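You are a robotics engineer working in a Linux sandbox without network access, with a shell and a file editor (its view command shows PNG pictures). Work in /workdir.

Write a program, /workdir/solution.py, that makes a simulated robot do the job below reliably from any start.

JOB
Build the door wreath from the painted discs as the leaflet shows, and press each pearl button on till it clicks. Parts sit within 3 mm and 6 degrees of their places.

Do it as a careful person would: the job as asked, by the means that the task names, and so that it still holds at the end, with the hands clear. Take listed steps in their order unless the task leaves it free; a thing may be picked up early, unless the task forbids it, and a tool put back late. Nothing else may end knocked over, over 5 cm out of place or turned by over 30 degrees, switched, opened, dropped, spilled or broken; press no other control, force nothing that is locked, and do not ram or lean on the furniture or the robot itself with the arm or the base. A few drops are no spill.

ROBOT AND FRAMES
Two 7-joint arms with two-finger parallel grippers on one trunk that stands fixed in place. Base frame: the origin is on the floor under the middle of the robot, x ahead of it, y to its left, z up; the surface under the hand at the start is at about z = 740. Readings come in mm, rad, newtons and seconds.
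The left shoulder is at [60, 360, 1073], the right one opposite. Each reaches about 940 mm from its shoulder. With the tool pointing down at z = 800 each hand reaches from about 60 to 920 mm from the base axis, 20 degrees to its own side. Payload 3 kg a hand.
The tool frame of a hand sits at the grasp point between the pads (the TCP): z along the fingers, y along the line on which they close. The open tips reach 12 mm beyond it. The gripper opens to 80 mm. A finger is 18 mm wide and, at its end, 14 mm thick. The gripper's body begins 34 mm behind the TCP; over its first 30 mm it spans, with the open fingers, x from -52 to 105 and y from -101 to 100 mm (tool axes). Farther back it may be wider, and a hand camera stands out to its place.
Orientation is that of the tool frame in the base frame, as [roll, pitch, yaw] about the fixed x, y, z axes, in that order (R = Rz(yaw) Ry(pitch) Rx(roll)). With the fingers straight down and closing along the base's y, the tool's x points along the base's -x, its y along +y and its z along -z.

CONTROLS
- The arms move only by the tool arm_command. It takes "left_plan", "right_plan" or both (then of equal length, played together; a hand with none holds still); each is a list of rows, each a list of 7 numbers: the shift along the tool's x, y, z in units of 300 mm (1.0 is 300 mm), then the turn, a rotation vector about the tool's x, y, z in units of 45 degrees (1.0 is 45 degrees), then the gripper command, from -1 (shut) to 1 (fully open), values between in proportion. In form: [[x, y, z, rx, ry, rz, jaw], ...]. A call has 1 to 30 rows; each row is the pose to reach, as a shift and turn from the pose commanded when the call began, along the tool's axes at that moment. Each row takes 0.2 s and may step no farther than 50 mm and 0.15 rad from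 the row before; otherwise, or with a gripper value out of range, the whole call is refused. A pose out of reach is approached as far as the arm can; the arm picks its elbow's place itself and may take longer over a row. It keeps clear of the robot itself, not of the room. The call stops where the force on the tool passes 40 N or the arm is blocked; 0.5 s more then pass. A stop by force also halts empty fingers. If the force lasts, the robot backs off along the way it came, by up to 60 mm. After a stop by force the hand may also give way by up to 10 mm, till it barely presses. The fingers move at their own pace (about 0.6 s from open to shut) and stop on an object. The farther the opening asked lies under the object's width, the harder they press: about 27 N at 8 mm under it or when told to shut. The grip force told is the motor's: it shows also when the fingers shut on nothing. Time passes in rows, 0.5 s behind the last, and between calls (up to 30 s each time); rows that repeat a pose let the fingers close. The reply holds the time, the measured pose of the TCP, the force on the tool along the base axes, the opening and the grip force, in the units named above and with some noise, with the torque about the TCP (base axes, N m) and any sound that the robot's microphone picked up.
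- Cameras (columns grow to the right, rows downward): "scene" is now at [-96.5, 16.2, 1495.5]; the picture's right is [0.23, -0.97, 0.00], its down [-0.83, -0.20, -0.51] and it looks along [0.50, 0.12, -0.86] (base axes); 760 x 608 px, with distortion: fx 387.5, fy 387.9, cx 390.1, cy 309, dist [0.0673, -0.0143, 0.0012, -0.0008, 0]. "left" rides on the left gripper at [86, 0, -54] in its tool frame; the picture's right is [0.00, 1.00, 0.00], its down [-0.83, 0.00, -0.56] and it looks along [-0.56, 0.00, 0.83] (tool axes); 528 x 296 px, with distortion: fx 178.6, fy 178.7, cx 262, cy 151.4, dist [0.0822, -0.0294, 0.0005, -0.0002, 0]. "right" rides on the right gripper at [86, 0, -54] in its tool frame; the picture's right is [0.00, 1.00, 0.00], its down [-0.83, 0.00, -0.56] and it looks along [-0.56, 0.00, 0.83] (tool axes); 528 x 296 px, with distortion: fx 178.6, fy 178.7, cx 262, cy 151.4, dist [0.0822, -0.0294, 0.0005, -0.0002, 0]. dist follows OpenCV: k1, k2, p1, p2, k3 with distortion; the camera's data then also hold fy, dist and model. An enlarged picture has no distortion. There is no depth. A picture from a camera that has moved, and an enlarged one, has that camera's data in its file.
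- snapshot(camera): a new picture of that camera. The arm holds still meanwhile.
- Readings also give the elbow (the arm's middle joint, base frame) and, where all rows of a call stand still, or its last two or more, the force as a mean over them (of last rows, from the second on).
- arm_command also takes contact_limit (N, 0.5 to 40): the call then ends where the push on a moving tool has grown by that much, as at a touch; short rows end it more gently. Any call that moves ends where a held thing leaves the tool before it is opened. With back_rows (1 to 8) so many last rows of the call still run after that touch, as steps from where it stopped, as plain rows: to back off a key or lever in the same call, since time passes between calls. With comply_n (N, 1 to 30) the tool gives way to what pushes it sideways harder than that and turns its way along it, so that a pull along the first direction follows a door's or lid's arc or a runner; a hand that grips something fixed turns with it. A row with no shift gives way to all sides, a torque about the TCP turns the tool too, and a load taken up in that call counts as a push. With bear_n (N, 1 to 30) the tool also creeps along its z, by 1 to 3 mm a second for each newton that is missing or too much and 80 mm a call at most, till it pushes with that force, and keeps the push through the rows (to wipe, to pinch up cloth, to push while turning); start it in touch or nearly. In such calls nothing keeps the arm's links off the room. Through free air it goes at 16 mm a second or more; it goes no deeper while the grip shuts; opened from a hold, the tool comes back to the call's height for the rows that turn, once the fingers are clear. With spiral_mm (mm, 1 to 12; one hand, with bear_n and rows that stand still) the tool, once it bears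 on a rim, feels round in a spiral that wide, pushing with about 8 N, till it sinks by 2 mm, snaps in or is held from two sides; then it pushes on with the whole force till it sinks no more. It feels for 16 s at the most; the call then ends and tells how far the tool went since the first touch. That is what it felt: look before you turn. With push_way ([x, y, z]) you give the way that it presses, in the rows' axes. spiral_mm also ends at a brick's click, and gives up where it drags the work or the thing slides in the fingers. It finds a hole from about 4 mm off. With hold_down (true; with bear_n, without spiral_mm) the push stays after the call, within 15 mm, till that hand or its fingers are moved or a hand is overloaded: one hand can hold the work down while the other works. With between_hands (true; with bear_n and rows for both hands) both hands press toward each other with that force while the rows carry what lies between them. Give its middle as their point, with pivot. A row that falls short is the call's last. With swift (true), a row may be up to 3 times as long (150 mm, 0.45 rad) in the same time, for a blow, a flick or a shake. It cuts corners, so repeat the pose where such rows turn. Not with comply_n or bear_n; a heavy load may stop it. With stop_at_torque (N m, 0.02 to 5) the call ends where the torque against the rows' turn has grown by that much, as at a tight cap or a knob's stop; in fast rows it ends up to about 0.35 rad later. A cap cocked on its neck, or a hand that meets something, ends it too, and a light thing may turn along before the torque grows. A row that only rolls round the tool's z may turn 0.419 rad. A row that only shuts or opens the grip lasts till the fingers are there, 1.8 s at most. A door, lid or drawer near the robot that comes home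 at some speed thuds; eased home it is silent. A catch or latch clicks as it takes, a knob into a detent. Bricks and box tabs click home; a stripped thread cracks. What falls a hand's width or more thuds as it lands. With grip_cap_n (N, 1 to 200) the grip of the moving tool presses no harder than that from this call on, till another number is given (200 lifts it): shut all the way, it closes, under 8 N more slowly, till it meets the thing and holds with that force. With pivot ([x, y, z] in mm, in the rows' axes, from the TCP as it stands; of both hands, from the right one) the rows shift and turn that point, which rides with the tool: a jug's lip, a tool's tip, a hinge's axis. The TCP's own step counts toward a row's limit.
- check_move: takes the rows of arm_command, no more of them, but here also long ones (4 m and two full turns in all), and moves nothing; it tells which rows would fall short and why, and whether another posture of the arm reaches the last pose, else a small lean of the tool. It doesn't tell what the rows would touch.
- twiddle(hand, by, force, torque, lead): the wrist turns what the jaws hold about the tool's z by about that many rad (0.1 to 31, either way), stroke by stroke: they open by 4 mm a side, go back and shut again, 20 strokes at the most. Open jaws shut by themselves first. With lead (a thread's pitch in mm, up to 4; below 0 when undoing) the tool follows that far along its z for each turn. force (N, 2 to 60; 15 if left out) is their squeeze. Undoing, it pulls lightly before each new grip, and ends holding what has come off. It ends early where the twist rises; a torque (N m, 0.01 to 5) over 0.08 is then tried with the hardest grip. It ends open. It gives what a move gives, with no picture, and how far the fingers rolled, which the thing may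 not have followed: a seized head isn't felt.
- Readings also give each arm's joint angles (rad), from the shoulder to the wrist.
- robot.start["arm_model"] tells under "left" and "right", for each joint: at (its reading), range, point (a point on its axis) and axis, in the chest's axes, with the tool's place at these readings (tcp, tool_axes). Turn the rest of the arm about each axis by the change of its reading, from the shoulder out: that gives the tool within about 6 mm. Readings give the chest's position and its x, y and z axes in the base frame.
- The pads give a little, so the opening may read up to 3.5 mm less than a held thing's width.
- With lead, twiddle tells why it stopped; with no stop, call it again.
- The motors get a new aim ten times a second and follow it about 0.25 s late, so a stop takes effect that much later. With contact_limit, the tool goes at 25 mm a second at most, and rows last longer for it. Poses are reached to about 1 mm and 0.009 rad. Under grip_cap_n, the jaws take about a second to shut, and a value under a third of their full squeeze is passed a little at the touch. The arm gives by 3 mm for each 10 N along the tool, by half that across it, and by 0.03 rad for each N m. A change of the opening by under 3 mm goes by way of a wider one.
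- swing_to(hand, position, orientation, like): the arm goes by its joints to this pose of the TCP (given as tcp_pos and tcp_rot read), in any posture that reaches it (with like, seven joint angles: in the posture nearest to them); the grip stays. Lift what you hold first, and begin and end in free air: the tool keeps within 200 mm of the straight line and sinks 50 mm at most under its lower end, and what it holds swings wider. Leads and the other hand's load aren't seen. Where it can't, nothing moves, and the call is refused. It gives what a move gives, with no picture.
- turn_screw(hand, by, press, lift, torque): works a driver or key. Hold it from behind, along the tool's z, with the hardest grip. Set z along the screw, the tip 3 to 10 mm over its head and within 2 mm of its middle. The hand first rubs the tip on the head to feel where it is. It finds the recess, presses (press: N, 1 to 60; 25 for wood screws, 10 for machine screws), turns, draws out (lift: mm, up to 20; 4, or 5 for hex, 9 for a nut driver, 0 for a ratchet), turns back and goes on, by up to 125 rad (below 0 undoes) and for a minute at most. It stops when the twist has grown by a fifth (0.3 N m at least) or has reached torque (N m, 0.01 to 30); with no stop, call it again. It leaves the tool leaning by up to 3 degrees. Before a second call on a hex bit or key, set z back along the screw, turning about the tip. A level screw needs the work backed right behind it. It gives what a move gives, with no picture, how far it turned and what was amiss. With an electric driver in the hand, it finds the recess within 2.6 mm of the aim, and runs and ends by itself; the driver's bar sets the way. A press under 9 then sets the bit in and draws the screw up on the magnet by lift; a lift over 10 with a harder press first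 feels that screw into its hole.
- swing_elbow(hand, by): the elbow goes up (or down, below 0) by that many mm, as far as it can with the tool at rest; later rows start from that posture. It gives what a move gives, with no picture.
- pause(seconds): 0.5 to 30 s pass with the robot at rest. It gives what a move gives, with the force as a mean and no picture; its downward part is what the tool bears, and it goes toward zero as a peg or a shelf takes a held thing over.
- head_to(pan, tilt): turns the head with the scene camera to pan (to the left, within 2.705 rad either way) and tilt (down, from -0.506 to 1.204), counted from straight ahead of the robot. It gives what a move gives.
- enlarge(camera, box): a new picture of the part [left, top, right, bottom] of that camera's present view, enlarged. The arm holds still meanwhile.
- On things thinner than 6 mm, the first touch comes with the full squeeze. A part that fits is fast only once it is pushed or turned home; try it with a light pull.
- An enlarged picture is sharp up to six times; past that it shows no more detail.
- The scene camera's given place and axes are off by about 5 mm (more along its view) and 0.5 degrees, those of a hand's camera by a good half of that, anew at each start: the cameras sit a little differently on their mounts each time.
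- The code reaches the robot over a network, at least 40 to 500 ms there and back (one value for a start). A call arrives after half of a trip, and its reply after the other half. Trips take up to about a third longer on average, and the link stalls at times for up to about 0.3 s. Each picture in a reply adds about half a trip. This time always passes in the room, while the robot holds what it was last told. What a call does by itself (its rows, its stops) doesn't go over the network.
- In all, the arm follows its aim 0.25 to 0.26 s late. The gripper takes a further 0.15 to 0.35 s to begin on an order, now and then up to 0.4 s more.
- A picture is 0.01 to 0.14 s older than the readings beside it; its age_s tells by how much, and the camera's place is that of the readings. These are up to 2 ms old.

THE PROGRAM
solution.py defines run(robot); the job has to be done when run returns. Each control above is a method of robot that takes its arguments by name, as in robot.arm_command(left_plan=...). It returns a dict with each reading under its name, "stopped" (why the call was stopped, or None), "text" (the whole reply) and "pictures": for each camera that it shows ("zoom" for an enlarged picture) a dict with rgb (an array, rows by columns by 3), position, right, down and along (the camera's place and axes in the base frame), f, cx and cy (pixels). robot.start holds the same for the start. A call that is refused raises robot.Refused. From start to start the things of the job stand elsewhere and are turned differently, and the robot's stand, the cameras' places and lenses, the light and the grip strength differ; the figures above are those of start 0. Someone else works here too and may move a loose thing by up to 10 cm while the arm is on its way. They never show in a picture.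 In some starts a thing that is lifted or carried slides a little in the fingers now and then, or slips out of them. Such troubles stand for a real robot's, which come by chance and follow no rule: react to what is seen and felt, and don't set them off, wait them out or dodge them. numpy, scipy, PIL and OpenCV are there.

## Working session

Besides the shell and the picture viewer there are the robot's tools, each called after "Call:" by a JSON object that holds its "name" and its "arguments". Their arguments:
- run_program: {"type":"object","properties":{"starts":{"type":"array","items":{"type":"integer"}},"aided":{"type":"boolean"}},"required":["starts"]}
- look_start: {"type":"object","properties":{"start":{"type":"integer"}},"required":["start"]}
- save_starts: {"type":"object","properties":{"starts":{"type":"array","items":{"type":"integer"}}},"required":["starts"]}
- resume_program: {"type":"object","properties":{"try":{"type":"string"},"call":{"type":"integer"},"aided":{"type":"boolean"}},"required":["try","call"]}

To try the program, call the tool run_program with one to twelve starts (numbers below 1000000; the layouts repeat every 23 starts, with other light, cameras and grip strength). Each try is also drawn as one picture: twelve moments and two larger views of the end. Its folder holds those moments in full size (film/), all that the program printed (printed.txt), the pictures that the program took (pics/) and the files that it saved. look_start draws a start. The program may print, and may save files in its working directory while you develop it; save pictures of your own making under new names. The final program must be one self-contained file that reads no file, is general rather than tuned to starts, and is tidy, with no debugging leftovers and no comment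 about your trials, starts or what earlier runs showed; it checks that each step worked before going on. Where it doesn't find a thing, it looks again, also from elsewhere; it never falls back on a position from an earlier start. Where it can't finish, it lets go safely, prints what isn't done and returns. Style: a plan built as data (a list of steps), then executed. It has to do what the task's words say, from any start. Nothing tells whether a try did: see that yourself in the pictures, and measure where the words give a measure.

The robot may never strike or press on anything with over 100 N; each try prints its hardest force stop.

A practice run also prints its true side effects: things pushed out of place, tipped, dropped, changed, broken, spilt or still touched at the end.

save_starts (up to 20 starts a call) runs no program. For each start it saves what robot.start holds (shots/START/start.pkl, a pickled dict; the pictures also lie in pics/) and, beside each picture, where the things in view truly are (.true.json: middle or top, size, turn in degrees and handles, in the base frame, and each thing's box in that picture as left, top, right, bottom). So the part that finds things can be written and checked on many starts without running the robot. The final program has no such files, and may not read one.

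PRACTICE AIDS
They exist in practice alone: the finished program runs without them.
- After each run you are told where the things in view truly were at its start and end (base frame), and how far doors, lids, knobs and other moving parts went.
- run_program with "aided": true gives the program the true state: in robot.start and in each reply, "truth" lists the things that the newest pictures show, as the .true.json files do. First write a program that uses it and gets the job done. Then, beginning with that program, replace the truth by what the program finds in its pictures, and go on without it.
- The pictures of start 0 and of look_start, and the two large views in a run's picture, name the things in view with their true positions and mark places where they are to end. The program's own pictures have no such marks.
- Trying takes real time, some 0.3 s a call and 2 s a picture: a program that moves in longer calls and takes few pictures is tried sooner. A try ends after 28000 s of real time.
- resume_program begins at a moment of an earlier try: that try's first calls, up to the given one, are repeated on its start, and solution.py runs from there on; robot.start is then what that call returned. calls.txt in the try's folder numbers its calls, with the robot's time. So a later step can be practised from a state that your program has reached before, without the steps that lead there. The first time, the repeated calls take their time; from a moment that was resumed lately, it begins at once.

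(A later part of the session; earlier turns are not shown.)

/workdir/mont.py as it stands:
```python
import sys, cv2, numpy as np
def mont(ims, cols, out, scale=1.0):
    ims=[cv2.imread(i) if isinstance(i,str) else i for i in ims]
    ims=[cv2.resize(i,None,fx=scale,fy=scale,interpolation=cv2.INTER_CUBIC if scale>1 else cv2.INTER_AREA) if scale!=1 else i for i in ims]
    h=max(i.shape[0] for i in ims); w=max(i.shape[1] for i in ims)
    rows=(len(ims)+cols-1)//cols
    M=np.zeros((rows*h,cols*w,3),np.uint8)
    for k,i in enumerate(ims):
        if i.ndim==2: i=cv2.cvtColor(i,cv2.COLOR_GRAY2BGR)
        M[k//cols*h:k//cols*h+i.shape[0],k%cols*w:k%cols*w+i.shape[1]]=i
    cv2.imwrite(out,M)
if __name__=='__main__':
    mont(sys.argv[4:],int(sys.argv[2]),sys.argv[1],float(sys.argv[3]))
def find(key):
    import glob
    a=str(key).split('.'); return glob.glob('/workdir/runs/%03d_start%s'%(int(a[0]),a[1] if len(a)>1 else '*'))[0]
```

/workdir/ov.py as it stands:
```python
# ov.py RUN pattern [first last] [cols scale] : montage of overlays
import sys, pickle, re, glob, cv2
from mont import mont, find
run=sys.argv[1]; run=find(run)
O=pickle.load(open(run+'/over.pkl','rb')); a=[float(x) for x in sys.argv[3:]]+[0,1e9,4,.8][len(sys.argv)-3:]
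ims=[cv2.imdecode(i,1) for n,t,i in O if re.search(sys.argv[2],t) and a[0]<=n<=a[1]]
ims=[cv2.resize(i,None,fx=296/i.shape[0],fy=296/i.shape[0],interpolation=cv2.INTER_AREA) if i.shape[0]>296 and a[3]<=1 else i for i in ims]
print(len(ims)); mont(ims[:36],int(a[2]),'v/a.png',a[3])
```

```bash
cd /workdir; cat src/g_survey.py
```

```text
SURE_FIT, GOOD_FIT, FAIR_FIT, POOR_FIT = 0.6, 0.55, 0.47, 0.42
TILES = grid([70], (400, 0, -400))  # of the scene camera's pictures, on the table
STATIONS = grid((-90, 170), (450, 150, -150, -450))  # where the hands look for hidden parts


class Surveyor:
    """Finds the things on the bench and keeps the world up to date."""

    def __init__(self, robot, world):
        self.world = world
        self.head = Head(robot)
        self.hands = [Hand(robot, name, world) for name in ("left", "right")]
        self.calibrated = False
        self.mirages = []  # places where a close look showed no part
        self.losses = []  # places where a part went missing

    def use(self, hand):
        """The hand, with the other one out of its way."""
        for other in self.hands:
            if other is not hand:
                other.park()
        return hand

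    def nearest_hand(self, point):
        return min(self.hands, key=lambda hand: norm(hand.shoulder - point))

    def survey(self):
        """Find the fixtures and the loose parts afresh. What is not in plain view is searched for."""
        world = self.world
        if world.table is None:
            self.find_bench()
        if not self.calibrated:
            self.calibrate()
        known = [part.middle for part in world.parts]
        self.scan_from_above(KINDS)
        self.losses += [point for point in known if all(norm(part.middle - point) > 15 for part in world.parts)]
        ring, eyes = spot(world.wreath.pose), []
        close = [(ring, 15)] + 3 * [(ring, 45)]
        wide = [(point, 15) for point in placed(world.table, STATIONS)]
        looks = close + wide if world.wreath.mounted() else wide + close
        for point, slant in [(point, 15) for point in self.losses[:3]] + looks:
            if self.all_found():
                return self.losses.clear()
            hand = self.use(self.nearest_hand(point))
            goals = hand.vantages(point, 280, slant, aim=(22, 0), unlike=eyes * (slant > 15))[:12]
            if len(goals):
                hand.travel(goals)
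                self.scan([hand.photograph(point, 380)], [point], KINDS)
                eyes.append(spot(hand.placement))
        if not self.all_found():
            self.mirages.clear()

    def all_found(self):
        """Whether every part is accounted for. Those that were seen only faintly get a close look."""
        for part in [part for part in self.world.parts
                     if not part.measured and part.fit < GOOD_FIT + 0.1 * (tilt(part.pose) > 1)]:
            self.measure(self.use(self.nearest_hand(part.middle)), part)
        return not any(self.world.missing(kind) for kind in KINDS)

    def find_bench(self):
        """Look about for the ring, and take the table and the leaflet from there."""
        for hand in self.hands:
            hand.withdraw()
        for target in polar(550, np.array([15, -30, 60, -75]), TABLE_HEIGHT):
            if self.find_ring(self.head.face(target), target):
                ring = spot(self.world.wreath.pose)
                self.world.table = self.fixture(TABLE, self.head.face(ring), shift(ring))
                self.world.leaflet = self.world.table @ shift(X * LEAFLET_AHEAD)
                self.world.boards = list(self.world.table @ shift(BOARD_PLACES))
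                return
        raise Setback("the ring is not to be seen")

    def find_ring(self, view, centre):
        """Whether the ring is found, wherever it lies in the view. Its size tells how far off the camera is."""
        wreath = self.world.wreath
        places = Overhead(view, centre, (450, 750), 4, 75).rings()[:3]
        if wreath.pose is not None:
            places.insert(0, spot(wreath.pose))
        for place in places:
            near = self.head.photograph(place, 520)
            shape, slack = wreath.shape(), ON_TABLE if self.calibrated else ANY_HEIGHT
            thirds = shift((*place[:2], TABLE_HEIGHT)) @ turn(Z, np.arange(0, 360, 4).reshape(3, -1))
            pose = max((locate(shape, [near], guesses, 120 if wreath.mounted() else 32, 4, slack, keep=2)
                        for guesses in thirds), key=lambda option: option[1])[0]
            alike = [locate(shape, [near], [pose @ turn(Z, yaw)], 8, 4, slack) for yaw in range(0, 360, 60)]
            pose, fit = max(alike, key=lambda option: option[1] + 0.1 * wreath.turned_like(option[0]))
            if fit > GOOD_FIT:
                error = shift(sighted(spot(pose), near.eye, TABLE_HEIGHT) - spot(pose))
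                self.head.mount = inv(near.given) @ error @ near.camera
                wreath.pose = error @ pose
                return True
        return False

    @staticmethod
    def fixture(shape, view, usual, known=None):
        """The pose of a fixture near its usual place; where the view shows too little of it, the known one."""
        pose, fit = locate(shape, [view], usual @ turn(Z, np.arange(-12, 13, 2)), 130, 4, ON_TABLE)
        if fit < 0.33 and known is None:
            raise Setback("the table does not look as expected")
        return known if fit < 0.33 else pose

    def scan_from_above(self, kinds):
        """Find the fixtures, and parts of the kinds, with the scene camera."""
        world, head = self.world, self.head
        whole = self.find_wreath()
        world.table = self.fixture(TABLE, whole, world.table, world.table)
        world.leaflet = self.fixture(LEAFLET, whole, world.table @ shift(X * LEAFLET_AHEAD), world.leaflet)
        centres = placed(world.table, TILES)
        tiles = [head.photograph(centre, 600) for centre in centres]
        world.boards = [self.fixture(BOARD, tile, world.table @ shift(place), board)
                        for tile, place, board in zip(tiles[::2], BOARD_PLACES, world.boards)]
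        world.parts = []
        ring = spot(world.wreath.pose)
        self.scan([head.photograph(ring, 340), *tiles], [ring, *centres], kinds)
        return tiles

    def calibrate(self):
        """Calibrate each hand's camera on a disc, and the scene camera on both of these discs."""
        self.head.mount = np.eye(4)
        tiles = self.scan_from_above(DISCS)
        discs, seen = [], []
        for hand in self.hands:
            handy = np.array([520, 0.75 * hand.shoulder[1] + 0.6 * self.world.table[1, 3], TABLE_HEIGHT])
            choices = [part for part in self.world.parts if part not in discs]
            if not choices:
                raise Setback("too few discs are to be seen")
            discs.append(min(choices, key=lambda part: norm(part.middle - handy) + 20 * tilt(part.pose)
                             + 300 * self.doubted(part.middle)))
            seen.append(discs[-1].middle)
            try:
                self.use(hand).calibrate(discs[-1])
            except Setback:
                self.mirages.append(seen[-1])
                raise
        self.head.align(np.array(seen), np.array([part.middle for part in discs]))
        both = Shape(2.5, [placed(part.pose, solid) for part in discs for solid in part.kind.shape.solids])
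        refine(both, np.eye(4), tiles, (4, 3, 2, 1, 1), [FIXED] * 6, calibrate=self.head)
        if min(agreement(part.kind.shape, part.pose, tiles, 1) for part in discs) < GOOD_FIT:
            raise Setback("the cameras disagree about the discs")
        self.calibrated, self.world.doubt, self.mirages = True, 3.0, []

    def doubted(self, point):
        return sum(norm((point - mirage)[:2]) < 15 for mirage in self.mirages)

    def scan(self, views, centres, kinds):
        """Add the parts of the kinds that the views show: on the floors, and else on top of other things."""
        overheads = [Overhead(view, centre, (300, 300), 1.5, 70 if view.tool is None else 60)
                     for view, centre in zip(views, centres)]
        for on_top, overhead in product((False, True), overheads):
            self.add_discs(overhead, on_top)
            for kind in (BOW, BUTTERFLY, TALL, SHORT, PEARL):
                if kind in kinds and not self.surely_found(kind):
                    self.add_parts(kind, overhead, on_top)

    def surely_found(self, kind):
        return not self.world.missing(kind) and all(part.fit > SURE_FIT for part in self.world.loose(kind))

    def add_discs(self, overhead, on_top):
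        """Add the missing discs, which are told apart by the colour of their petals."""
        wanted = [kind for kind in DISCS if self.world.missing(kind)]
        if wanted:
            hints = overhead.hubs() if on_top else overhead.discs()
            found = list(self.sightings(wanted[0], overhead.view, hints, on_top))
            misfits = [[petal_misfit(kind, self.petal_hue(part, near)) for kind in wanted] for part, near in found]
            for row, column in zip(*linear_sum_assignment(np.reshape(misfits, (-1, len(wanted))))):
                if misfits[row][column] < 0.2:
                    self.world.parts.append(Part(wanted[column], found[row][0].pose, found[row][0].fit))

    def add_parts(self, kind, overhead, on_top):
        """Add parts of the kind; of too many, those that fit best are kept."""
        world = self.world
        hints = overhead.outlines(kind, world.bases()) if on_top and not kind.span else overhead.blobs(kind)
        for part, _ in self.sightings(kind, overhead.view, hints, on_top):
            world.parts.append(part)
            if world.missing(kind) < 0:
                world.parts.remove(min(world.loose(kind), key=lambda other: other.fit))
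            if self.surely_found(kind):
                return

    def sightings(self, kind, view, hints, on_top):
        """The new parts of the kind at the hinted places, each with its enlarged picture."""
        world = self.world
        fresh = (point for point in hints if world.edge_gap(point) > -10 and not world.hidden(point, view.eye, on_top))
        for point in islice(fresh, 4 if on_top else 10):
            near = view.source.photograph(point, 2.4 * kind.extent + 30)
            part = self.examine(kind, [near], point, 26 if kind.keyed else 8 + kind.span / 4)
            known = any(norm((part.middle - other.middle)[:2]) < 14 for other in world.loose(kind))
            known |= on_top and world.hidden(part.middle, view.eye, on_top)
            if not known and part.fit > FAIR_FIT + 0.15 * self.doubted(part.middle):
                yield part, near

    @staticmethod
    def petal_hue(part, view):
        """The hue of a disc's petals, from the sectors that show their dark rim."""
        petals, rim = (np.array([view.colours(placed(part.pose, circle(radius, 1))) for radius in radii])
                       for radii in (range(22, 46, 3), (56, 57, 58)))
        contrast = petals.max(-1).mean(0) / (rim.max(-1).mean(0) + 8)
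        shown = contrast >= min(1.4, np.median(contrast[contrast >= np.median(contrast)]))
        return np.median(hues(petals[:, shown].reshape(-1, 3)), axis=1) - view.source.cast

    def examine(self, kind, views, point, radius, but=None):
        """The part of the kind that best explains the views near the point."""
        world, eye = self.world, views[-1].eye
        levels, options = world.levels(point, eye, but), []
        for level in levels:
            guesses = resting_poses(kind, flat_leans(kind), point, eye, level)
            pose, fit = locate_part(kind, views, guesses, radius, LEVEL)
            drop = kind.lowest(pose) - level
            pose = refine(kind.shape, shift(-Z * drop) @ pose, views, (2.5, 1.5, 1, 0.7), ON_TABLE)
            odd = abs(drop) > 2.5 or not world.bears(Part(kind, pose), level, but)
            options.append((fit - 0.12 * odd, Part(kind, pose, fit)))
        guesses = np.concatenate([resting_poses(kind, propped_leans(kind), point, eye, level) for level in levels])
        pose, fit = locate_part(kind, views, guesses, radius, LOOSE)
        options.append((fit - (0.07 if kind.span or views[-1].tool is not None else 0.13), Part(kind, pose, fit)))
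        part = max(options, key=lambda option: option[0])[1]
        part.fit *= plausibility(part, views[-1])
        if kind.reversible and tilt(part.pose) > 90:
            part.pose = part.pose @ shift(Z * kind.height) @ turn(X, 180)
        return part

    def measure(self, hand, part):
        """Look at a part from close by, until two looks agree on how it lies. False if it is not there."""
        kind, seen, views, eyes = part.kind, part.middle, [], []
        for _ in range(4):
            view = hand.look(part.middle, 2.2 * kind.extent + 35, unlike=eyes, but=part)
            eyes.append(view.eye)
            found = self.examine(kind, views[-1:] + [view], part.middle, 14, but=part)
            if kind in DISCS and min(DISCS, key=lambda disc: petal_misfit(disc, self.petal_hue(found, view))) is not kind:
                found.fit = 0
            if found.fit > POOR_FIT:
                as_before = max(tilt(found.pose), tilt(part.pose)) < 1 and norm(found.middle - part.middle) < 3
                part.pose, part.fit = found.pose, found.fit
                if found.fit > GOOD_FIT and (views or as_before):
                    part.measured = True
                    return True
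                views.append(view)
            elif views:
                views.clear()
            elif len(eyes) > 1:
                break
        self.world.parts.remove(part)
        self.mirages.append(seen)
        return False

    def confirm(self, hand, part):
        """From just over a part, trim its place. False if it should be in plain view and is not there."""
        view = hand.photograph(part.middle, 2.2 * part.kind.extent + 20)
        slack = (FREE, FREE, 0.05, FIXED, FIXED, FREE if part.kind.keyed else FIXED)
        pose, fit = locate(part.kind.shape, [view], [part.pose], 4, 1, slack)
        screened = self.world.screened(part, view.eye)
        if fit > (GOOD_FIT if screened else POOR_FIT):
            part.pose = pose
        return fit > POOR_FIT or screened

    @staticmethod
    def check_grip(hand):
        """See how the held part really sits between the fingers."""
        part, kind = hand.held, hand.held.kind
        view = hand.photograph(placed(hand.pose, part.middle[None])[0], 1.3 * kind.extent + 30)
        closing = hand.pose[:3, 1]
        down = unit(closing * closing[2] - Z)
        axes, spin = np.column_stack([np.cross(down, closing), down, closing]), FREE if kind.keyed else 0.5
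        slid = shift(np.outer((0, 2, 4, 7), down)) @ hand.pose @ part.pose
        pose, fit = locate(kind.shape, [view], slid, 0, 1, (0.35, 3, 0.3, 0.5, spin, 1.5), axes)
        swung = shift(part.middle) @ turn(Y, np.array([0, -5, 5, -10, 10, -20, 20, -35, 35])) @ shift(-part.middle)
        other, other_fit = locate(kind.shape, [view], hand.pose @ swung @ part.pose, 8, 1, (1, 1, 0.3, 0.5, spin, 5), axes)
        if max(fit, other_fit) < POOR_FIT:
            raise Setback(f"the {kind.name} sits badly in the fingers")
        part.pose = inv(hand.pose) @ (other if other_fit > fit + 0.08 else pose)

    def check_peg(self, hand, peg):
        """Measure the peg with the camera of the hand that is about to use it; whether it is there."""
        wreath = self.world.wreath
        if peg.square:
            self.track_wreath(hand)
        view = hand.photograph((wreath.tip(peg) + spot(wreath.seat(peg))) / 2, 60)
        slack = (FREE, FREE, FIXED, FIXED, FIXED, FIXED)
        pose, fit = locate(wreath.peg_shape(peg), [view], [wreath.pose], 6, 0.7, slack)
        if fit > POOR_FIT:
            wreath.pose = pose
        return fit > POOR_FIT

    def seat_gap(self, hand, kind, peg):
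        """How far over the peg's seat a part of the kind sits, or None; a doubt needs a second look."""
        wreath, eyes, gaps = self.world.wreath, [], []
        for _ in range(3):
            if eyes or norm(spot(hand.pose) - wreath.tip(peg)) > 80:
                hand.travel(hand.vantages(wreath.tip(peg), 140, 35, unlike=eyes)[:12])
            self.track_wreath(hand)
            seat = wreath.seat(peg)
            view = hand.photograph(spot(seat) + Z * kind.height / 2, 2.2 * kind.extent + 35)
            eyes.append(view.eye)
            slack = (0.5, 0.5, FREE, 1, 1, FREE if kind.keyed else FIXED)
            pose, fit = locate(kind.shape, [view], shift(np.outer((0, 2, 4, 7, 11), Z)) @ seat, 1, 1, slack)
            offset = spot(pose) - spot(seat)
            if fit > POOR_FIT and norm(offset[:2]) < 2.5 and turn_between(seat, pose) < 5:
                gaps.append(offset[2])
                if abs(gaps[-1]) < kind.leeway or len(gaps) > 1:
                    return gaps[-1]
        return None

    def track_wreath(self, hand):
        """Follow small shifts and turns of the wreath, in a wide picture from where the hand is."""
        wreath = self.world.wreath
        view = hand.enlarge(np.zeros(2), hand.frame)
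        guesses = wreath.pose @ turn(Z, np.arange(-4, 5))
        pose, fit = locate(wreath.shape(), [view], guesses, 9, 1.5, ON_TABLE, keep=3)
        if fit > POOR_FIT:
            wreath.pose = pose

    def find_wreath(self):
        """Look for the wreath with the scene camera, with both hands out of the way."""
        self.use(None)
        whole = self.head.enlarge(np.zeros(2), self.head.frame)
        if not self.find_ring(whole, spot(self.world.table)):
            raise Setback("the ring is not to be seen")
        return whole
```

```bash
cd /workdir; cat src/h_planning.py
```

```text
# --------------------------------------------------------------------------------- planning

PAD_HALF, PAD_DEPTHS = 7.5, (-8, 11)  # the part of a pad that can be relied on
LEAST_GAP = 1.2
PLAYS = (5.5, 2.5, 1.5)  # between each open finger and the part; the wider the better
YAWS = turn(Z, np.arange(0, 360, 15))


@dataclass(eq=False)
class Grip:
    """A way for a hand to take a part."""
    hand: Hand
    hold: np.ndarray  # the part's pose in the tool frame
    width: float
    play: float
    cost: float
    cramped: bool = False  # the fingers may well hit something on the way
    direct: bool = False  # the part can go on its peg without being put down first
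    slide: np.ndarray = None  # for a hold by the top edge alone: the shift to a roomier place


def standoff(tools, length):
    """Tool poses drawn back from a grip, as steeply as the pads let the part pass."""
    across = tools[..., :3, 1]
    return shift(unit(Z - across * across[..., 2:]) * length) @ tools


def grip_poses(part):
    """Tool poses that would hold the part, with the widths and how poor each hold is."""
    kind, axis = part.kind, part.pose[:3, 2]
    across = unit(np.cross(Z, axis)) if 1 < tilt(part.pose) < 179 else Y
    closings = [(turn(axis, spin)[:3, :3] @ across, 2 * kind.radius) for spin in np.arange(0, 360, 7.5)]
    closings += [(side * axis, kind.height) for side in (1, -1) if not kind.span]
    line = np.outer(np.arange(kind.deck + 0.5, kind.height - kind.crown), Z)
    offsets = np.array(list(product((0, -4, 4), [0], (0, 4, 6.5, 8, 10, 12))), float)
    frames, widths = [], []
    for closing, width in closings:
        if abs(closing[2]) < 0.55:
            fingers = unit(closing * closing[2] - Z)
            frame = shift(placed(part.pose, line).mean(0) if width != kind.height else part.middle)
            frame[:3, :3] = np.column_stack([np.cross(closing, fingers), closing, fingers])
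            frames.append(frame)
            widths.append(width)
    within = (turn(Y, np.arange(-35, 57, 7))[:, None] @ shift(-offsets)).reshape(-1, 4, 4)
    tools = (np.array(frames)[:, None] @ within).reshape(-1, 4, 4)
    widths = np.repeat(widths, len(within))
    x, _, z = placed(inv(tools) @ part.pose, line).T
    touching = (abs(x) < PAD_HALF) & (z > PAD_DEPTHS[0]) & (z < PAD_DEPTHS[1])
    length = touching.sum(0)
    poorness = np.maximum(10 - length, 0) * 0.6 + abs((x * touching).sum(0)) / np.maximum(length, 1) * 0.4
    poorness += 6 * abs(tools[:, 2, 1]) + angle_between(tools[:, :3, 2], -Z) / 15
    return tools[length >= 5], widths[length >= 5], poorness[length >= 5]


def the_right_way_up(kind, hold):
    """The hold, with a reversible part's top toward the hand."""
    return hold @ shift(Z * kind.height) @ turn(X, 180) if kind.reversible and hold[2, 2] > 0 else hold


class Planner:
    """Chooses grips, and the tool poses at which a held part is mounted or put down."""

    def __init__(self, world, hands):
        self.world, self.hands = world, hands

    def grips(self, hand, part):
        """The grips that are within reach and clear of everything, best first."""
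        world = self.world
        tools, widths, costs = grip_poses(part)
        usable = hand.reaches(tools) & hand.reaches(standoff(tools, 45))
        level = part.kind.lowest(part.pose)
        under = [floor for floor in world.floors() if floor[2] < level + 4] + part.prisms()[1:]
        around = [floor for floor in world.floors() if floor[2] >= level + 4] + world.obstacles(part)
        grips, failed_here = [], any(norm(spot(mishap) - part.middle) < 22 for mishap in hand.mishaps)
        for width in set(widths[usable]):
            chosen = np.flatnonzero(usable & (widths == width))
            chosen = chosen[hand.clearance(tools[chosen], under, width + 5) > LEAST_GAP]
            room = hand.clearance(tools[chosen], around, width + 2 * PLAYS[-1])
            chosen, room = chosen[room > 0], room[room > 0]
            if not len(chosen):
                continue
            plays = np.full(len(chosen), PLAYS[-1])
            for play in PLAYS[-2::-1]:
                plays[hand.clearance(tools[chosen], under + around, width + 2 * play) > LEAST_GAP] = play
            total = (costs[chosen] + hand.effort(tools[chosen]) / 2 + np.maximum(8 - room, 0) * 0.7
                     + np.maximum(2 - room, 0) * 4 + 10 / plays - 10 / PLAYS[0])
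            grips += [Grip(hand, inv(tool) @ part.pose, width, play, cost, failed_here or gap < 1.5)
                      for tool, play, cost, gap in zip(tools[chosen], plays, total, room)]
        return sorted(grips, key=lambda grip: grip.cost)

    def choose(self, part, peg, hands, mount=True):
        """The best grip for getting the part onto the peg, or nearer to that; None if there is none."""
        kind, options = part.kind, []
        for hand in hands:
            distinct = {}
            for grip in self.grips(hand, part):
                hold = grip.hold[:3] if kind.keyed else grip.hold[:3, 2:]
                distinct.setdefault(tuple(np.round(hold, 1).ravel() + 0.0), grip)
            for rank, grip in enumerate(distinct.values()):
                held = Part(kind, the_right_way_up(kind, grip.hold))
                start = part.pose @ inv(grip.hold)
                costs = self.mountings(hand, held, peg, start, spare=0.15)[1] if mount and rank < 200 else []
                grip.direct = len(costs) > 0
                grip.cost += costs[0] if grip.direct else 40 + min(self.landings(hand, held, grip.width)[1], default=np.inf)
                options.append(grip)
                if grip.direct and rank >= 12:
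                    break
        best = self.cheapest(part, options)
        if (best is None or best.cramped) and not kind.span:
            return self.cheapest(part, [grip for hand in hands for grip in self.slides(hand, part)]) or best
        return best

    @staticmethod
    def cheapest(part, grips):
        """The best of the grips to which its hand has a way."""
        for grip in sorted(grips, key=lambda grip: grip.cost)[:12]:
            if np.isfinite(grip.cost) and grip.hand.route(standoff(part.pose @ inv(grip.hold), 45)) is not None:
                return grip
        return None

    def slides(self, hand, part):
        """Holds, just over a board's height, by which a hemmed-in part can be slid to where there is more room."""
        kind, world, offsets = part.kind, self.world, polar(35, np.arange(0, 360, 15))
        rooms = self.room(part.middle + offsets[:, None] * np.linspace(0, 1, 8)[:, None], part) - kind.radius
        gains = (rooms[:, -1] - rooms[:, 0]) * (rooms.min(1) > min(rooms[0, 0], 3) - 0.5) * (rooms[0, 0] < 30)
        pitches = np.arange(-35, 36, 7)
        tools = fingers_down(0, pitches) @ shift(np.outer(6 * np.sign(pitches), X) - FINGERTIP * Z)
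        tools = shift(np.outer(kind.lowest(part.pose) + BOARD_TOP + 1 - lowest_point(tools, 0), Z)) @ tools
        tools = shift(part.middle * [1, 1, 0]) @ (YAWS[:, None] @ tools).reshape(-1, 4, 4)
        tools = tools[hand.reaches(tools) & hand.reaches(standoff(tools, 45))]
        endwise = abs(tools[:, :3, 1] @ part.pose[:3, 2]).clip(0, 1)
        widths = endwise * kind.height + 2 * kind.radius * np.sqrt(1 - endwise ** 2)
        costs = hand.effort(tools) / 2 + angle_between(tools[:, :3, 2], -Z) / 8 + widths / 2
        grips = []
        for offset, gain in zip(offsets[gains > 8], gains[gains > 8]):
            way = shift(np.outer((0, 0.5, 1), offset))[:, None] @ tools
            gaps = hand.clearance(way, world.obstacles(part), widths.max(initial=0) + 8).min(0)
            clear = (gaps > 2.5) & hand.reaches(way[-1]) & (hand.clearance(way, world.floors()).min(0) > 0.5)
            total = costs - gain / 3 - np.minimum(gaps, 8) + abs(tools[:, :3, 0] @ offset) / 10
            grips += [Grip(hand, inv(tools[k]) @ part.pose, widths[k], 4, total[k], slide=offset)
                      for k in np.flatnonzero(clear)]
        return grips

    def lookout(self, tools, kind, peg):
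        """From tool poses at a seat, those from which the camera sees the peg past the held part."""
        level = self.world.wreath.level(peg)
        back = -unit(tools[..., :3, 0] * [1, 1, 0]) * (kind.span + 12)
        return shift(back + Z * (max(peg.top + 20, 84 if kind.span else 0) - level)) @ tools

    def mountings(self, hand, held, peg, start=None, spare=0.0, looked=False):
        """The tool poses that seat the held part on the peg, best first, and their costs.

        Each has that much reach to spare. Unless the hand has looked at the peg already, each needs a lookout too.
        """
        kind, solids = held.kind, self.world.solids()
        tools = self.world.wreath.seat(peg) @ (YAWS[:1] if kind.keyed else YAWS) @ inv(held.pose)
        lean = angle_between(tools[0, :3, 2], -Z)
        if lean > 40:
            return tools[:0], []
        over = shift(Z * 50) @ tools
        lookouts = over if looked else self.lookout(tools, kind, peg)
        reached = hand.reaches(np.stack([tools, over, lookouts]), spare).all(0)
        if not reached.any():
            return tools[:0], []
        tools, lookouts = tools[reached], lookouts[reached]
        opening = 2 * kind.radius + 11
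        seated, raised, looking = hand.clearance(np.stack([tools, shift(Z * 7) @ tools, lookouts]), solids, opening)
        costs = hand.effort(tools, start) / 2 + lean / 8 + np.maximum(8 - raised, 0) + np.maximum(1.2 - seated, 0) * 3
        least = 0.3 if kind.clicks else -1.7  # a part that needs no pressing may drop the last bit
        order = [k for k in np.argsort(costs) if seated[k] > least and raised[k] > 3 and looking[k] > 8]
        return tools[order], costs[order]

    @staticmethod
    def landings(hand, held, width):
        """Tool poses that rest the held part on a floor at the origin, best first, and their costs.

        Best is a part that ends upright; next best is one that lies on its side.
        """
        kind = held.kind
        tools = fingers_down(0, np.arange(-42, 64, 3))
        tools = shift(-placed(tools, held.middle[None])[:, 0] * [1, 1, 0]
                      - np.outer(kind.lowest(tools @ held.pose), Z)) @ tools
        leans = tilt(tools @ held.pose)
        costs = np.where(leans < kind.rights_itself - 6, 16 * leans / kind.rights_itself,
                         np.where(abs(leans - 90) < 25, 30 + abs(leans - 90) / 4, np.inf))
        costs += angle_between(tools[:, :3, 2], -Z) / 40
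        clear = lowest_point(tools, width + 11) > LEAST_GAP - 0.7
        order = [k for k in np.argsort(costs) if clear[k] and np.isfinite(costs[k])]
        return tools[order], costs[order]

    def handy(self, hand, points):
        """Which points the hand reaches in a plain posture."""
        tools = shift(points + 20 * Z)[:, None] @ np.concatenate([YAWS[::3] @ fingers_down(0, pitch) for pitch in (0, 14)])
        return (hand.posture(tools)[3] > 0.3).any(1)

    def room(self, points, but=None):
        """How far the points are, sideways, from the obstacles, the boards' edges and the table's brink."""
        gaps = [prism_gaps(solid, points)[0] for solid in self.world.obstacles(but)] + [self.world.edge_gap(points) - 40]
        return np.min(gaps + [abs(prism_gaps(board, points)[0]) for board in self.world.floors()[1:]], axis=0)

    def free_places(self, kind, peg, near):
        """Roomy places on the floors, from where a hand can get to the peg, and their costs."""
        world = self.world
        points = placed(world.table, grid(np.arange(-140, 300, 15), np.arange(-540, 541, 15)))
        for board in world.floors()[1:]:
            points[prism_gaps(board, points)[0] < 0, 2] += BOARD_TOP
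        room = np.minimum(self.room(points), norm((points - spot(world.wreath.pose))[:, :2], axis=1) - 170)
        points, room = points[room > kind.extent + 6], room[room > kind.extent + 6] - kind.extent
        useful = np.zeros(len(points), bool)
        for hand in self.hands:
            if self.handy(hand, world.wreath.tip(peg)[None])[0]:
                useful |= self.handy(hand, points)
        costs = np.maximum(35 - room, 0) / 3 + norm(points - near, axis=1) / 150 + 25 * ~useful
        return points, costs + 4 * (world.edge_gap(points) < 130)

    def put_downs(self, hand, peg):
        """Tool poses at which the held part can be put down, best first."""
        held, world = hand.held, self.world
        landings, landing_costs = self.landings(hand, held, hand.opening)
        places, place_costs = self.free_places(held.kind, peg, spot(hand.pose))
        landings = (YAWS[:, None] @ landings).reshape(-1, 4, 4)
        costs = place_costs[:, None] + np.tile(landing_costs, len(YAWS))
        for batch in np.array_split(np.argsort(costs, axis=None)[:60000], 20):
            place, landing = np.unravel_index(batch, costs.shape)
            tools = shift(places[place]) @ landings[landing]
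            clear = hand.reaches(tools) & hand.reaches(shift(Z * 70) @ tools)
            clear[clear] = hand.clearance(tools[clear], world.obstacles(), hand.opening + 11) > 6
            clear[clear] = hand.clearance(tools[clear], world.floors(), hand.opening + 11) > LEAST_GAP - 0.8
            if clear.any():
                return tools[clear][np.argsort(costs.flat[batch][clear] + hand.effort(tools[clear]) / 2)]
        return landings[:0]
```

```bash
cd /workdir; cat src/i_builder.py; ls runs runs/*016* | head -60
```

```text
# --------------------------------------------------------------------------------- building


@dataclass(frozen=True)
class Step:
    """Put a part of the kind on the peg, as the leaflet's picture of that number shows."""
    picture: int
    kind: Kind
    peg: Peg

    def __str__(self):
        return f"picture {self.picture}, {self.kind.name} at {self.peg.bearing} degrees from the hanger"


PLAN = [
    *[Step(2, SHORT, peg) for peg in SHORT_PEGS],
    Step(3, RED, RED_PEG), Step(3, PINK, PINK_PEG), Step(3, VIOLET, VIOLET_PEG),
    *[Step(4, TALL, peg) for peg in TALL_PEGS],
    Step(5, WHITE, WHITE_PEG), Step(5, BLUE, BLUE_PEG), Step(5, YELLOW, YELLOW_PEG),
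    *[Step(6, PEARL, peg) for peg in SHORT_PEGS + TALL_PEGS],
    Step(7, BUTTERFLY, BUTTERFLY_POST), Step(7, BOW, BOW_POST),
]
ATTEMPTS = 14


class Builder:
    """Carries out steps: takes a part, turns it upright if need be, and mounts it."""

    def __init__(self, robot):
        self.robot, self.world = robot, World()
        self.surveyor = Surveyor(robot, self.world)
        self.hands = self.surveyor.hands
        self.planner = Planner(self.world, self.hands)
        self.unsure = True  # the bench has to be surveyed before the next move
        self.placer = None  # the hand that has left a part on the present step's peg

    def carry_out(self, step):
        """Whether the step got done."""
        self.placer = None
        for _ in range(ATTEMPTS):
            try:
                self.empty_hands(step.peg)
                if self.placer and self.check(step):
                    return True
                if self.unsure or not self.world.loose(step.kind):
                    self.surveyor.survey()
                    self.unsure = False
                    self.placer = self.placer if self.world.missing(step.kind) else None
                if self.advance(step) and self.check(step):
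                    return True
            except (Setback, self.robot.Refused) as setback:
                print(f"{step}: {setback}")
                self.unsure = True
        return False

    def advance(self, step):
        """Move one part: onto the peg if that can be done, or else to where that gets easier. True if onto the peg."""
        ring = spot(self.world.wreath.pose)
        parts = sorted(self.world.loose(step.kind),
                       key=lambda part: norm(part.middle - ring) + 5 * tilt(part.pose))
        if not parts:
            raise Setback(f"no {step.kind.name} is to be seen")
        moves = [(other, False) for other in self.in_the_way(parts[0], step.peg)]
        moves += [(part, True) for part in parts] + [(other, False) for other in self.neighbours(parts)]
        for part, mount in moves:
            grip = self.planner.choose(part, step.peg, self.hands, mount)
            if grip is None and not part.measured:
                self.look_at(part, self.surveyor.nearest_hand(part.middle))
                grip = self.planner.choose(part, step.peg, self.hands, mount)
            if grip is None:
                continue
            self.look_at(part, grip.hand)
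            grip = self.planner.choose(part, step.peg, [grip.hand], mount)
            return grip is not None and self.handle(part, grip, step.peg)
        raise Setback(f"no {step.kind.name} can be gripped")

    def look_at(self, part, hand):
        if not self.surveyor.measure(self.surveyor.use(hand), part):
            self.surveyor.losses.append(part.middle)
            raise Setback(f"the {part.kind.name} is not where it was seen")

    def handle(self, part, grip, peg):
        """Take the part as far as the grip allows; whether that is onto the peg."""
        self.reach_for(part, grip)
        if grip.slide is not None:
            self.slide(part, grip)
            return False
        self.pick(part, grip)
        if grip.direct and self.mount(grip.hand, peg):
            return True
        self.put_down(grip.hand, peg)
        return False

    def check(self, step):
        """Whether the part that was left on the peg is home. One that is not gets a push."""
        hand, kind, peg = self.surveyor.use(self.placer), step.kind, step.peg
        felt = None  # the gap that the last push met
        for _ in range(3):
            gap = self.surveyor.seat_gap(hand, kind, peg)
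            if gap is None:
                print(f"{step}: it is not on its peg")
                self.unsure = True
                return False
            silent = kind.clicks and not hand.clicked
            looks_home = abs(gap) < kind.leeway
            if (looks_home and not silent) if felt is None else (looks_home or felt < 1.5):
                if silent:
                    print(f"{step}: it is pressed home, but no click was heard")
                self.world.wreath.stacks[peg].append(kind)
                return True
            felt = self.push_home(hand, kind, peg, gap)
        raise Setback(f"the {kind.name} does not go home")

    def in_the_way(self, part, peg):
        """The loose parts that lie on this one, or that it would cover on the peg."""
        span, seat = part.kind.span, spot(self.world.wreath.seat(peg))
        for other in self.world.parts:
            lies_on = (norm((other.middle - part.middle)[:2]) < span + other.kind.span - 15 * other.kind.keyed
                       and other.kind.lowest(other.pose) > part.kind.lowest(part.pose) + 0.5)
            covered = norm((other.middle - seat)[:2]) < span + other.kind.extent + (12 if span else 25)
            if other is not part and (lies_on or covered):
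                yield other

    def neighbours(self, parts):
        """The other loose parts that may keep the fingers from these."""
        return [other for other in self.world.parts if other not in parts
                and any(distance(other.prisms(), part.middle[None], 50)[0] < 35 for part in parts)]

    def reach_for(self, part, grip):
        """Bring the open fingers round the part."""
        hand, kind = grip.hand, part.kind
        hand.jaw = grip.width + 2 * grip.play
        hand.travel([standoff(part.pose @ inv(grip.hold), 45)])
        if not self.surveyor.confirm(hand, part):
            hand.mishaps.append(part.pose @ inv(grip.hold))
            raise Setback(f"the {kind.name} has moved")
        tool = part.pose @ inv(grip.hold)
        hand.move(standoff(tool, kind.height + 6 if tilt(part.pose) < 10 else 28))
        if hand.touch(tool, 6) > 2:
            hand.mishaps.append(tool)
            hand.rise(25)
            raise Setback(f"something keeps the fingers from the {kind.name}")
        if hand.pose[2, 3] < tool[2, 3] - 0.8:
            hand.rise(tool[2, 3] - hand.pose[2, 3])

    @staticmethod
    def slide(part, grip):
        """Pinch the part lightly and slide it along its floor."""
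        hand = grip.hand
        hand.set_jaw(grip.width - 2)
        left = hand.touch(shift(grip.slide) @ hand.aim, 8)
        part.pose, part.measured = shift(grip.slide - left * unit(grip.slide)) @ part.pose, False
        hand.release()

    def pick(self, part, grip):
        """Close the fingers on the part and lift it."""
        hand, kind = grip.hand, part.kind
        hand.set_jaw(0)
        if not -4 < hand.opening - grip.width < 1:
            hand.mishaps.append(hand.pose)
            self.surveyor.mirages += [part.middle] * (hand.opening < 8)
            raise Setback(f"the fingers did not close well on the {kind.name}")
        taken = Part(kind, inv(hand.pose) @ part.pose)
        hand.held = Part(kind, the_right_way_up(kind, shift(-Y * taken.middle[1]) @ taken.pose))
        hand.clicked = False
        self.world.parts.remove(part)
        way_out = self.world.wreath.way_out(part)
        if way_out.any():
            hand.touch(shift(3 * Z) @ hand.aim, 8)
            hand.touch(shift(way_out) @ hand.aim, 8)
        hand.rise(14, step=4)
        hand.rise(30)

    def mount(self, hand, peg):
        """Put the held part on the peg; False if it cannot go on as it is held."""
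        kind, offsets = hand.held.kind, [0, 1.3, -1.3]  # along the camera's view, where it is least sure
        for _ in range(6):
            tools, _ = self.planner.mountings(hand, hand.held, peg)
            if not len(tools) or not offsets:
                return False
            hand.travel(self.planner.lookout(tools, kind, peg))
            if not self.surveyor.check_peg(hand, peg):
                self.surveyor.find_wreath()
                continue
            self.surveyor.check_grip(hand)
            tools, _ = self.planner.mountings(hand, hand.held, peg, spare=-0.15, looked=True)
            turns = turn_between(hand.pose, tools) if len(tools) else [180]
            if min(turns) > 25:
                continue
            tool = tools[np.argmin(turns)]
            if self.slide_on(hand, shift(unit(tool[:3, 0] * [1, 1, 0]) * offsets.pop(0)) @ tool, peg):
                self.placer = hand
                hand.release()
                return True
            hand.rise(max(tool[2, 3] + peg.top - self.world.wreath.level(peg) + 15 - hand.pose[2, 3], 5))
        raise Setback(f"the {kind.name} does not go on")

    def slide_on(self, hand, tool, peg):
        """Lower the held part over the peg toward its seated tool pose; whether it went on."""
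        depth = peg.top - self.world.wreath.level(peg)
        hand.move(shift(Z * (hand.aim[2, 3] - tool[2, 3])) @ tool)
        hand.move(shift(Z * (depth + 2.5)) @ tool, step=8)
        entered = shift(Z * (depth - 5)) @ tool
        if all(hand.touch(entered, newtons, step=1) > 1.8 for newtons in (4, 6)):
            return False
        if hand.held.kind.clicks:
            self.press(hand, tool)
            return True
        seated = any(hand.touch(shift(-Z) @ tool, newtons) < 5 for newtons in (4, 6))
        return seated or not hand.held.kind.span  # a spacer that binds slides down once it is let go

    @staticmethod
    def press(hand, tool):
        """Press toward a seated tool pose, harder and harder, until it clicks."""
        for newtons in (8, 15, 22):
            hand.touch(shift(-Z * newtons / 2.5) @ tool, newtons, step=1)
            if hand.clicked:
                return

    def push_home(self, hand, kind, peg, gap):
        """Push a part down its peg with the fingertips; the gap that a light push leaves."""
        wreath = self.world.wreath
        hand.jaw = 12 if wreath.level(peg) + kind.height < peg.top + 1 else 0
        tools = wreath.seat(peg) @ shift(Z * (kind.height + FINGERTIP)) @ YAWS @ fingers_down()
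        tools = tools[hand.reaches(tools) & (hand.clearance(tools, self.world.solids(), hand.jaw) > 1)]
        tools = tools[np.argsort(hand.effort(tools))]
        over = shift(Z * max(gap + 8, peg.top - wreath.level(peg) - kind.height + 8))
        hand.travel(over @ tools)
        tool = tools[np.argmin(turn_between(hand.pose, tools))]
        felt = hand.touch(tool, 4, step=2)
        if kind.clicks:
            self.press(hand, tool)
        hand.jaw = 40
        hand.rise(gap + 30)
        return felt

    def put_down(self, hand, peg):
        """Stand the held part on a free place, as upright as the grip allows."""
        held = hand.held
        for _ in range(4):
            tools = self.planner.put_downs(hand, peg)[:20]
            hand.travel(shift(Z * 25) @ tools)
            tool = tools[np.argmin([norm(shift(Z * 25) @ tool - hand.pose) for tool in tools])]
            if hand.touch(shift(-Z * 4) @ tool, 3, step=2) < 12:
                pose = hand.pose @ held.pose
                if tilt(pose) < held.kind.rights_itself:
                    pose = shift((*spot(pose)[:2], held.kind.lowest(tool @ held.pose))) @ turn(Z, heading(pose[:3, 0]))
                self.world.parts.append(Part(held.kind, pose, 1.0))
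                return hand.release()
            hand.mishaps.append(tool)
        raise Setback(f"no free place for the {held.kind.name}")

    def empty_hands(self, peg):
        """After a setback, put down what a hand still holds, or note where it has lost it."""
        for hand in self.hands:
            if hand.held:
                hand.set_jaw(0)
                if hand.opening > 8:
                    self.put_down(hand, peg)
                    continue
                self.surveyor.losses.insert(0, np.r_[hand.pose[:2, 3], TABLE_HEIGHT])
                if norm((spot(hand.pose) - self.world.wreath.tip(peg))[:2]) < 20:
                    self.placer = hand
            if hand.jaw == 0:
                hand.release()

    def finish(self):
        """Leave the hands empty and clear of the bench. Failing a free place, a part is set down where it is."""
        for last_resort in (False, False, True):
            try:
                for hand in self.hands:
                    if hand.held and last_resort:
                        hand.touch(shift(Z * (TABLE_HEIGHT - hand.aim[2, 3])) @ hand.aim, 3)
                        hand.release()
                if self.world.table is not None:
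                    self.empty_hands(PEGS[0])
                    self.surveyor.use(None)
                return
            except (Setback, self.robot.Refused) as setback:
                print(f"clearing the hands: {setback}")


def run(robot):
    builder = Builder(robot)
    steps = list(PLAN)
    while steps and builder.carry_out(steps[0]):
        print(f"done: {steps.pop(0)}")
    builder.finish()
    for step in steps:
        print(f"NOT DONE: {step}")
runs:
002_start0
003_start0
004_start0
005_start0
006_start0
007_start0
008_start0
009_start0
010_start0
011_start0
011_start1
011_start2
012_start0
012_start1
012_start2
012_start3
012_start4
012_start5
012_start6
012_start7
013_start10
013_start11
013_start23
013_start28
013_start4
013_start7
013_start8
013_start9
014_start1
014_start10
014_start2
014_start23
014_start3
014_start4
014_start5
014_start7
015_start12
015_start13
015_start14
015_start15
015_start16
015_start17
015_start18
015_start19
015_start20
015_start21
015_start22
016_start24
016_start25
016_start26
016_start27
016_start33
016_start35
016_start37
016_start42

runs/016_start24:
calls.txt
film
```

```bash
cd /workdir; ls runs/016_start27; cat lg.sh; for s in 24 25 26 27 33 35 37 42; do echo "== $s"; cat runs/016_start$s/printed.txt | head -12; grep -c "snap\|HEARD" runs/016_start$s/log.txt; grep HEARD runs/016_start$s/log.txt | cut -c1-90 | grep -v snap; done
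```

```text
calls.txt
film
film.png
log.txt
over.pkl
pics
printed.txt
rec.pkl
solution.py
#!/bin/bash
# lg.sh RUN.START first last [extra exclude]
d=$(printf "runs/%03d_start%s" ${1%.*} ${1#*.})
awk -v a=$2 -v b=$3 '{n=substr($1,2)+0} n>=a && n<=b' $d/log.txt | grep -v -E "${4:-sightings|hue|fixture|calibrate|find_ring}" | cut -c1-190
== 24
END calls 638 pics 238 robot 987s real 1253s cpu 140s done 20
6
== 25
END calls 598 pics 248 robot 1176s real 1321s cpu 147s done 20
6
== 26
END calls 538 pics 195 robot 816s real 992s cpu 104s done 20
6
== 27
[112 122s] >>> picture 2, short spacer at 150 degrees from the hanger: the short spacer is not where it was seen
[257 309s] >>> picture 3, pink disc at 30 degrees from the hanger: the left hand did not arrive: stopped in row 1 (left hand): the held thing left the tool; the commanded pose is now the measured one
[734 1066s] >>> picture 7, bow at 180 degrees from the hanger: the bow sits badly in the fingers
END calls 771 pics 362 robot 1131s real 1559s cpu 231s done 20
6
== 33
END calls 714 pics 256 robot 1236s real 1444s cpu 150s done 20
6
== 35
[202 246s] >>> picture 2, short spacer at -90 degrees from the hanger: the short spacer has moved
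END calls 714 pics 355 robot 1015s real 1364s cpu 229s done 20
6
== 37
END calls 541 pics 201 robot 820s real 1016s cpu 97s done 20
6
== 42
END calls 665 pics 273 robot 1292s real 1422s cpu 161s done 20
6
```

View /workdir/runs/016_start27/film.png

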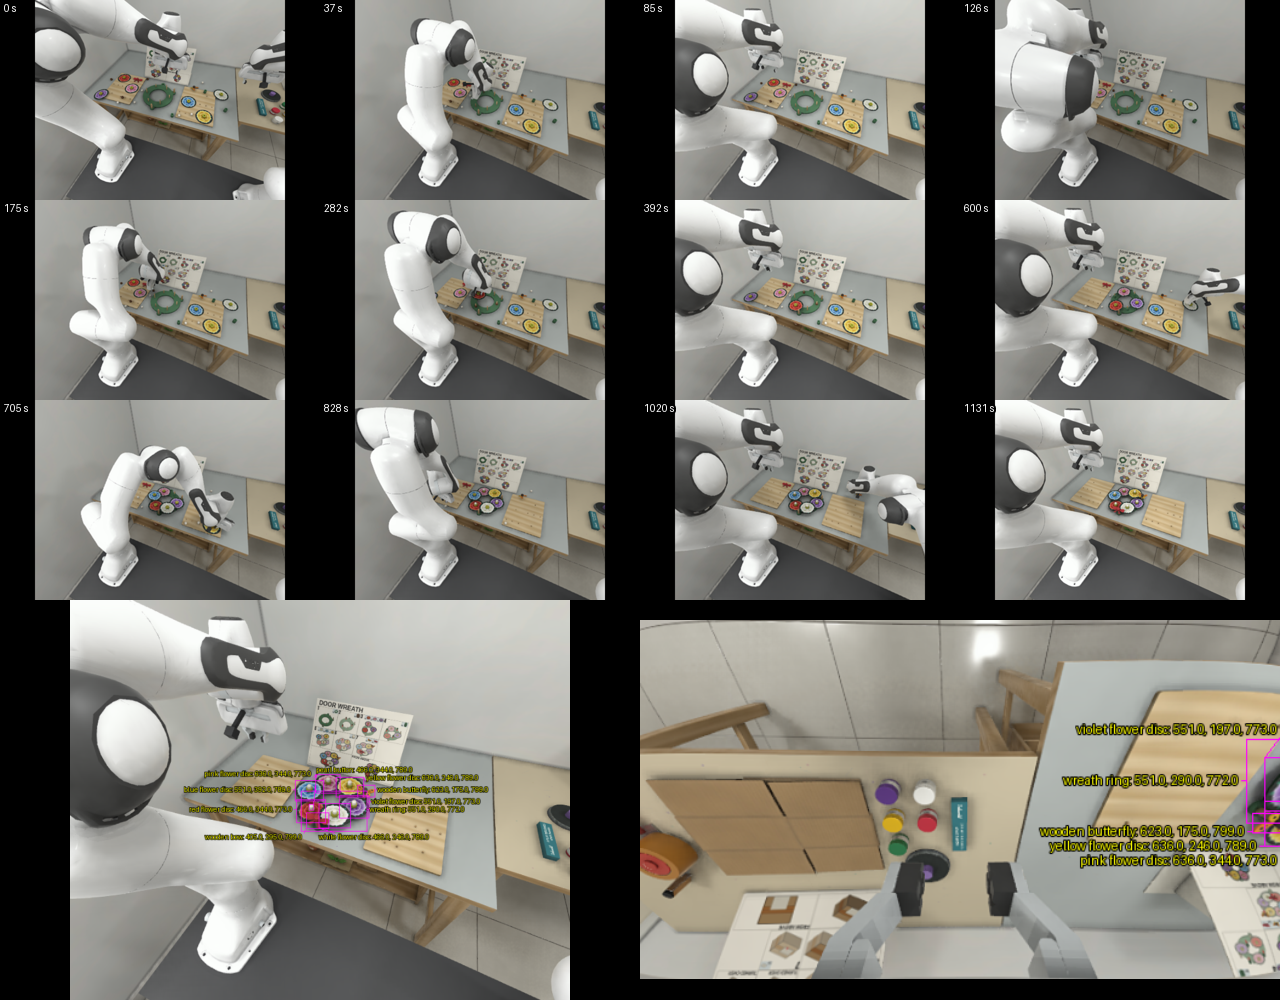

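```bash
cd /workdir; ls v | head -80; ./lg.sh 16.27 715 771; python3 ov.py 16.27 "check_grip|check_peg|track" 725 771 4 0.8
```

```text
a.png
b.png
c.png
[715 1035s]    touch left 1.3 off [ 0.5 -0.6  1.3] limit 4 force [0.1, -0.4, 0.6] (0.0 cpu)
[718 1039s]    track_wreath  moved [-0.3 -0.3  0. ] turn 0.3 fit 0.54
[719 1039s]    seat_gap butterfly moved [-0.3 -0.8 -0.2] turn 0.3 fit 0.56
[719 1039s] >>> done: picture 7, butterfly at -60 degrees from the hanger
[719 1039s]    choose bow at [674.3 540.5 758. ] tilt 0: left direct True cost 3.0 width 20.9 play 5.5 tool [674.3 540.5 767.6 -53.9  -0.    0. ] (0.9 cpu)
[723 1050s]    measure bow left 1 [674.1 540.2 758. ] tilt 0 fit 0.74 
[723 1050s]    choose bow at [674.1 540.2 758. ] tilt 0: left direct True cost 2.1 width 20.9 play 5.5 tool [674.1 540.2 767.6 -83.9  -0.    0. ] (0.7 cpu)
[725 1053s]    confirm bow moved [-0.1  0.   0. ] turn 0.0 fit 0.66
[727 1057s]    touch left 0.0 off [ 0.8 -0.1 -0.1] limit 6 force [-0.7, 0.0, -0.3] (0.0 cpu)
[730 1061s]    pick width 19.9 held [ 0.3 -0.   9.6] lean 0 (0.0 cpu)
[732 1066s]    track_wreath  moved [ 0.3 -0.5 -0. ] turn 0.2 fit 0.57
[733 1066s]    check_peg  moved [ 0.2 -0.1  0. ] turn 0.0 fit 0.80
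[734 1066s]    check_grip bow was [ 0.3 -0.   9.6] moved [-0.1 -0.   0.8] turned [-0.1 -1.  -6.9] fit 0.35 w 19.9 
[734 1066s]    check_grip bow was [ 0.3 -0.   9.6] moved [-7.9 -0.  -2.8] turned [ 0.2 35.1 -0.9] fit 0.40 w 19.9 
[734 1066s] >>> picture 7, bow at 180 degrees from the hanger: the bow sits badly in the fingers
[735 1067s] put_down left
[738 1080s]    touch left 2.0 off [-0.1  0.8  2. ] limit 3 force [-0.3, -0.2, 0.5] (0.0 cpu)
[740 1083s]    put_down [811.7 587.1 748.8] tool [ 812.5  586.2  794.3 -107.9    2.6    0. ] (0.2 cpu)
[740 1083s] survey 
[744 1088s]    <genexpr>  [551.3 294.9 740. ] yaw -0.1 fit 0.75
[744 1088s]    <genexpr>  [551.4 295.  740. ] yaw 120.0 fit 0.66
[744 1088s]    <genexpr>  [551.3 294.9 740. ] yaw -0.1 fit 0.75
[749 1088s]    survey missing [] (6.2 cpu)
[749 1088s]    choose bow at [813.3 587.7 748.9] tilt 0: left direct True cost 4.6 width 20.9 play 5.5 tool [ 813.3  587.7  758.5 -114.3    0.     0. ] (0.4 cpu)
[751 1099s]    measure bow left 1 [811.8 586.9 748.9] tilt 0 fit 0.72 
[751 1099s]    choose bow at [811.8 586.9 748.9] tilt 0: left direct True cost 3.5 width 20.9 play 5.5 tool [811.8 586.9 758.5 -69.3  -0.    0. ] (0.3 cpu)
[753 1102s]    confirm bow moved [ 0.  -0.3  0. ] turn 0.0 fit 0.63
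[755 1106s]    touch left 0.0 off [ 0.7 -0.3  0.4] limit 6 force [0.2, -0.4, 0.4] (0.0 cpu)
[758 1110s]    pick width 19.9 held [ 0.8 -0.  10.4] lean 0 (0.0 cpu)
[760 1116s]    track_wreath  moved [-0.2 -0.5  0. ] turn 0.1 fit 0.57
[761 1116s]    check_peg  moved [0.1 0.1 0. ] turn 0.0 fit 0.81
[762 1116s]    check_grip bow was [ 0.8 -0.  10.4] moved [ 0.  -0.  -0.6] turned [ 0.2 -0.1  0.1] fit 0.43 w 20.1 
[762 1116s]    check_grip bow was [ 0.8 -0.  10.4] moved [ 1.6  0.1 -1.4] turned [ 0.2 -1.   0. ] fit 0.44 w 20.1 
[762 1116s] slide_on left [413.8 294.5 808.8 -27.7   0.2  -0.2]
[765 1122s]    touch left 0.0 off [-0.2 -0.2 -0.3] limit 4 force [-0.4, -1.2, -0.1] (0.0 cpu)
[766 1124s]    touch left 1.3 off [ 0.7 -0.2  1.3] limit 4 force [0.3, -0.5, 0.0] (0.0 cpu)
[769 1128s]    track_wreath  moved [-0.1 -0.3 -0. ] turn 0.0 fit 0.61
[770 1128s]    seat_gap bow moved [-0.2  0.8  0.6] turn 0.5 fit 0.53
[770 1128s] >>> done: picture 7, bow at 180 degrees from the hanger
9
```

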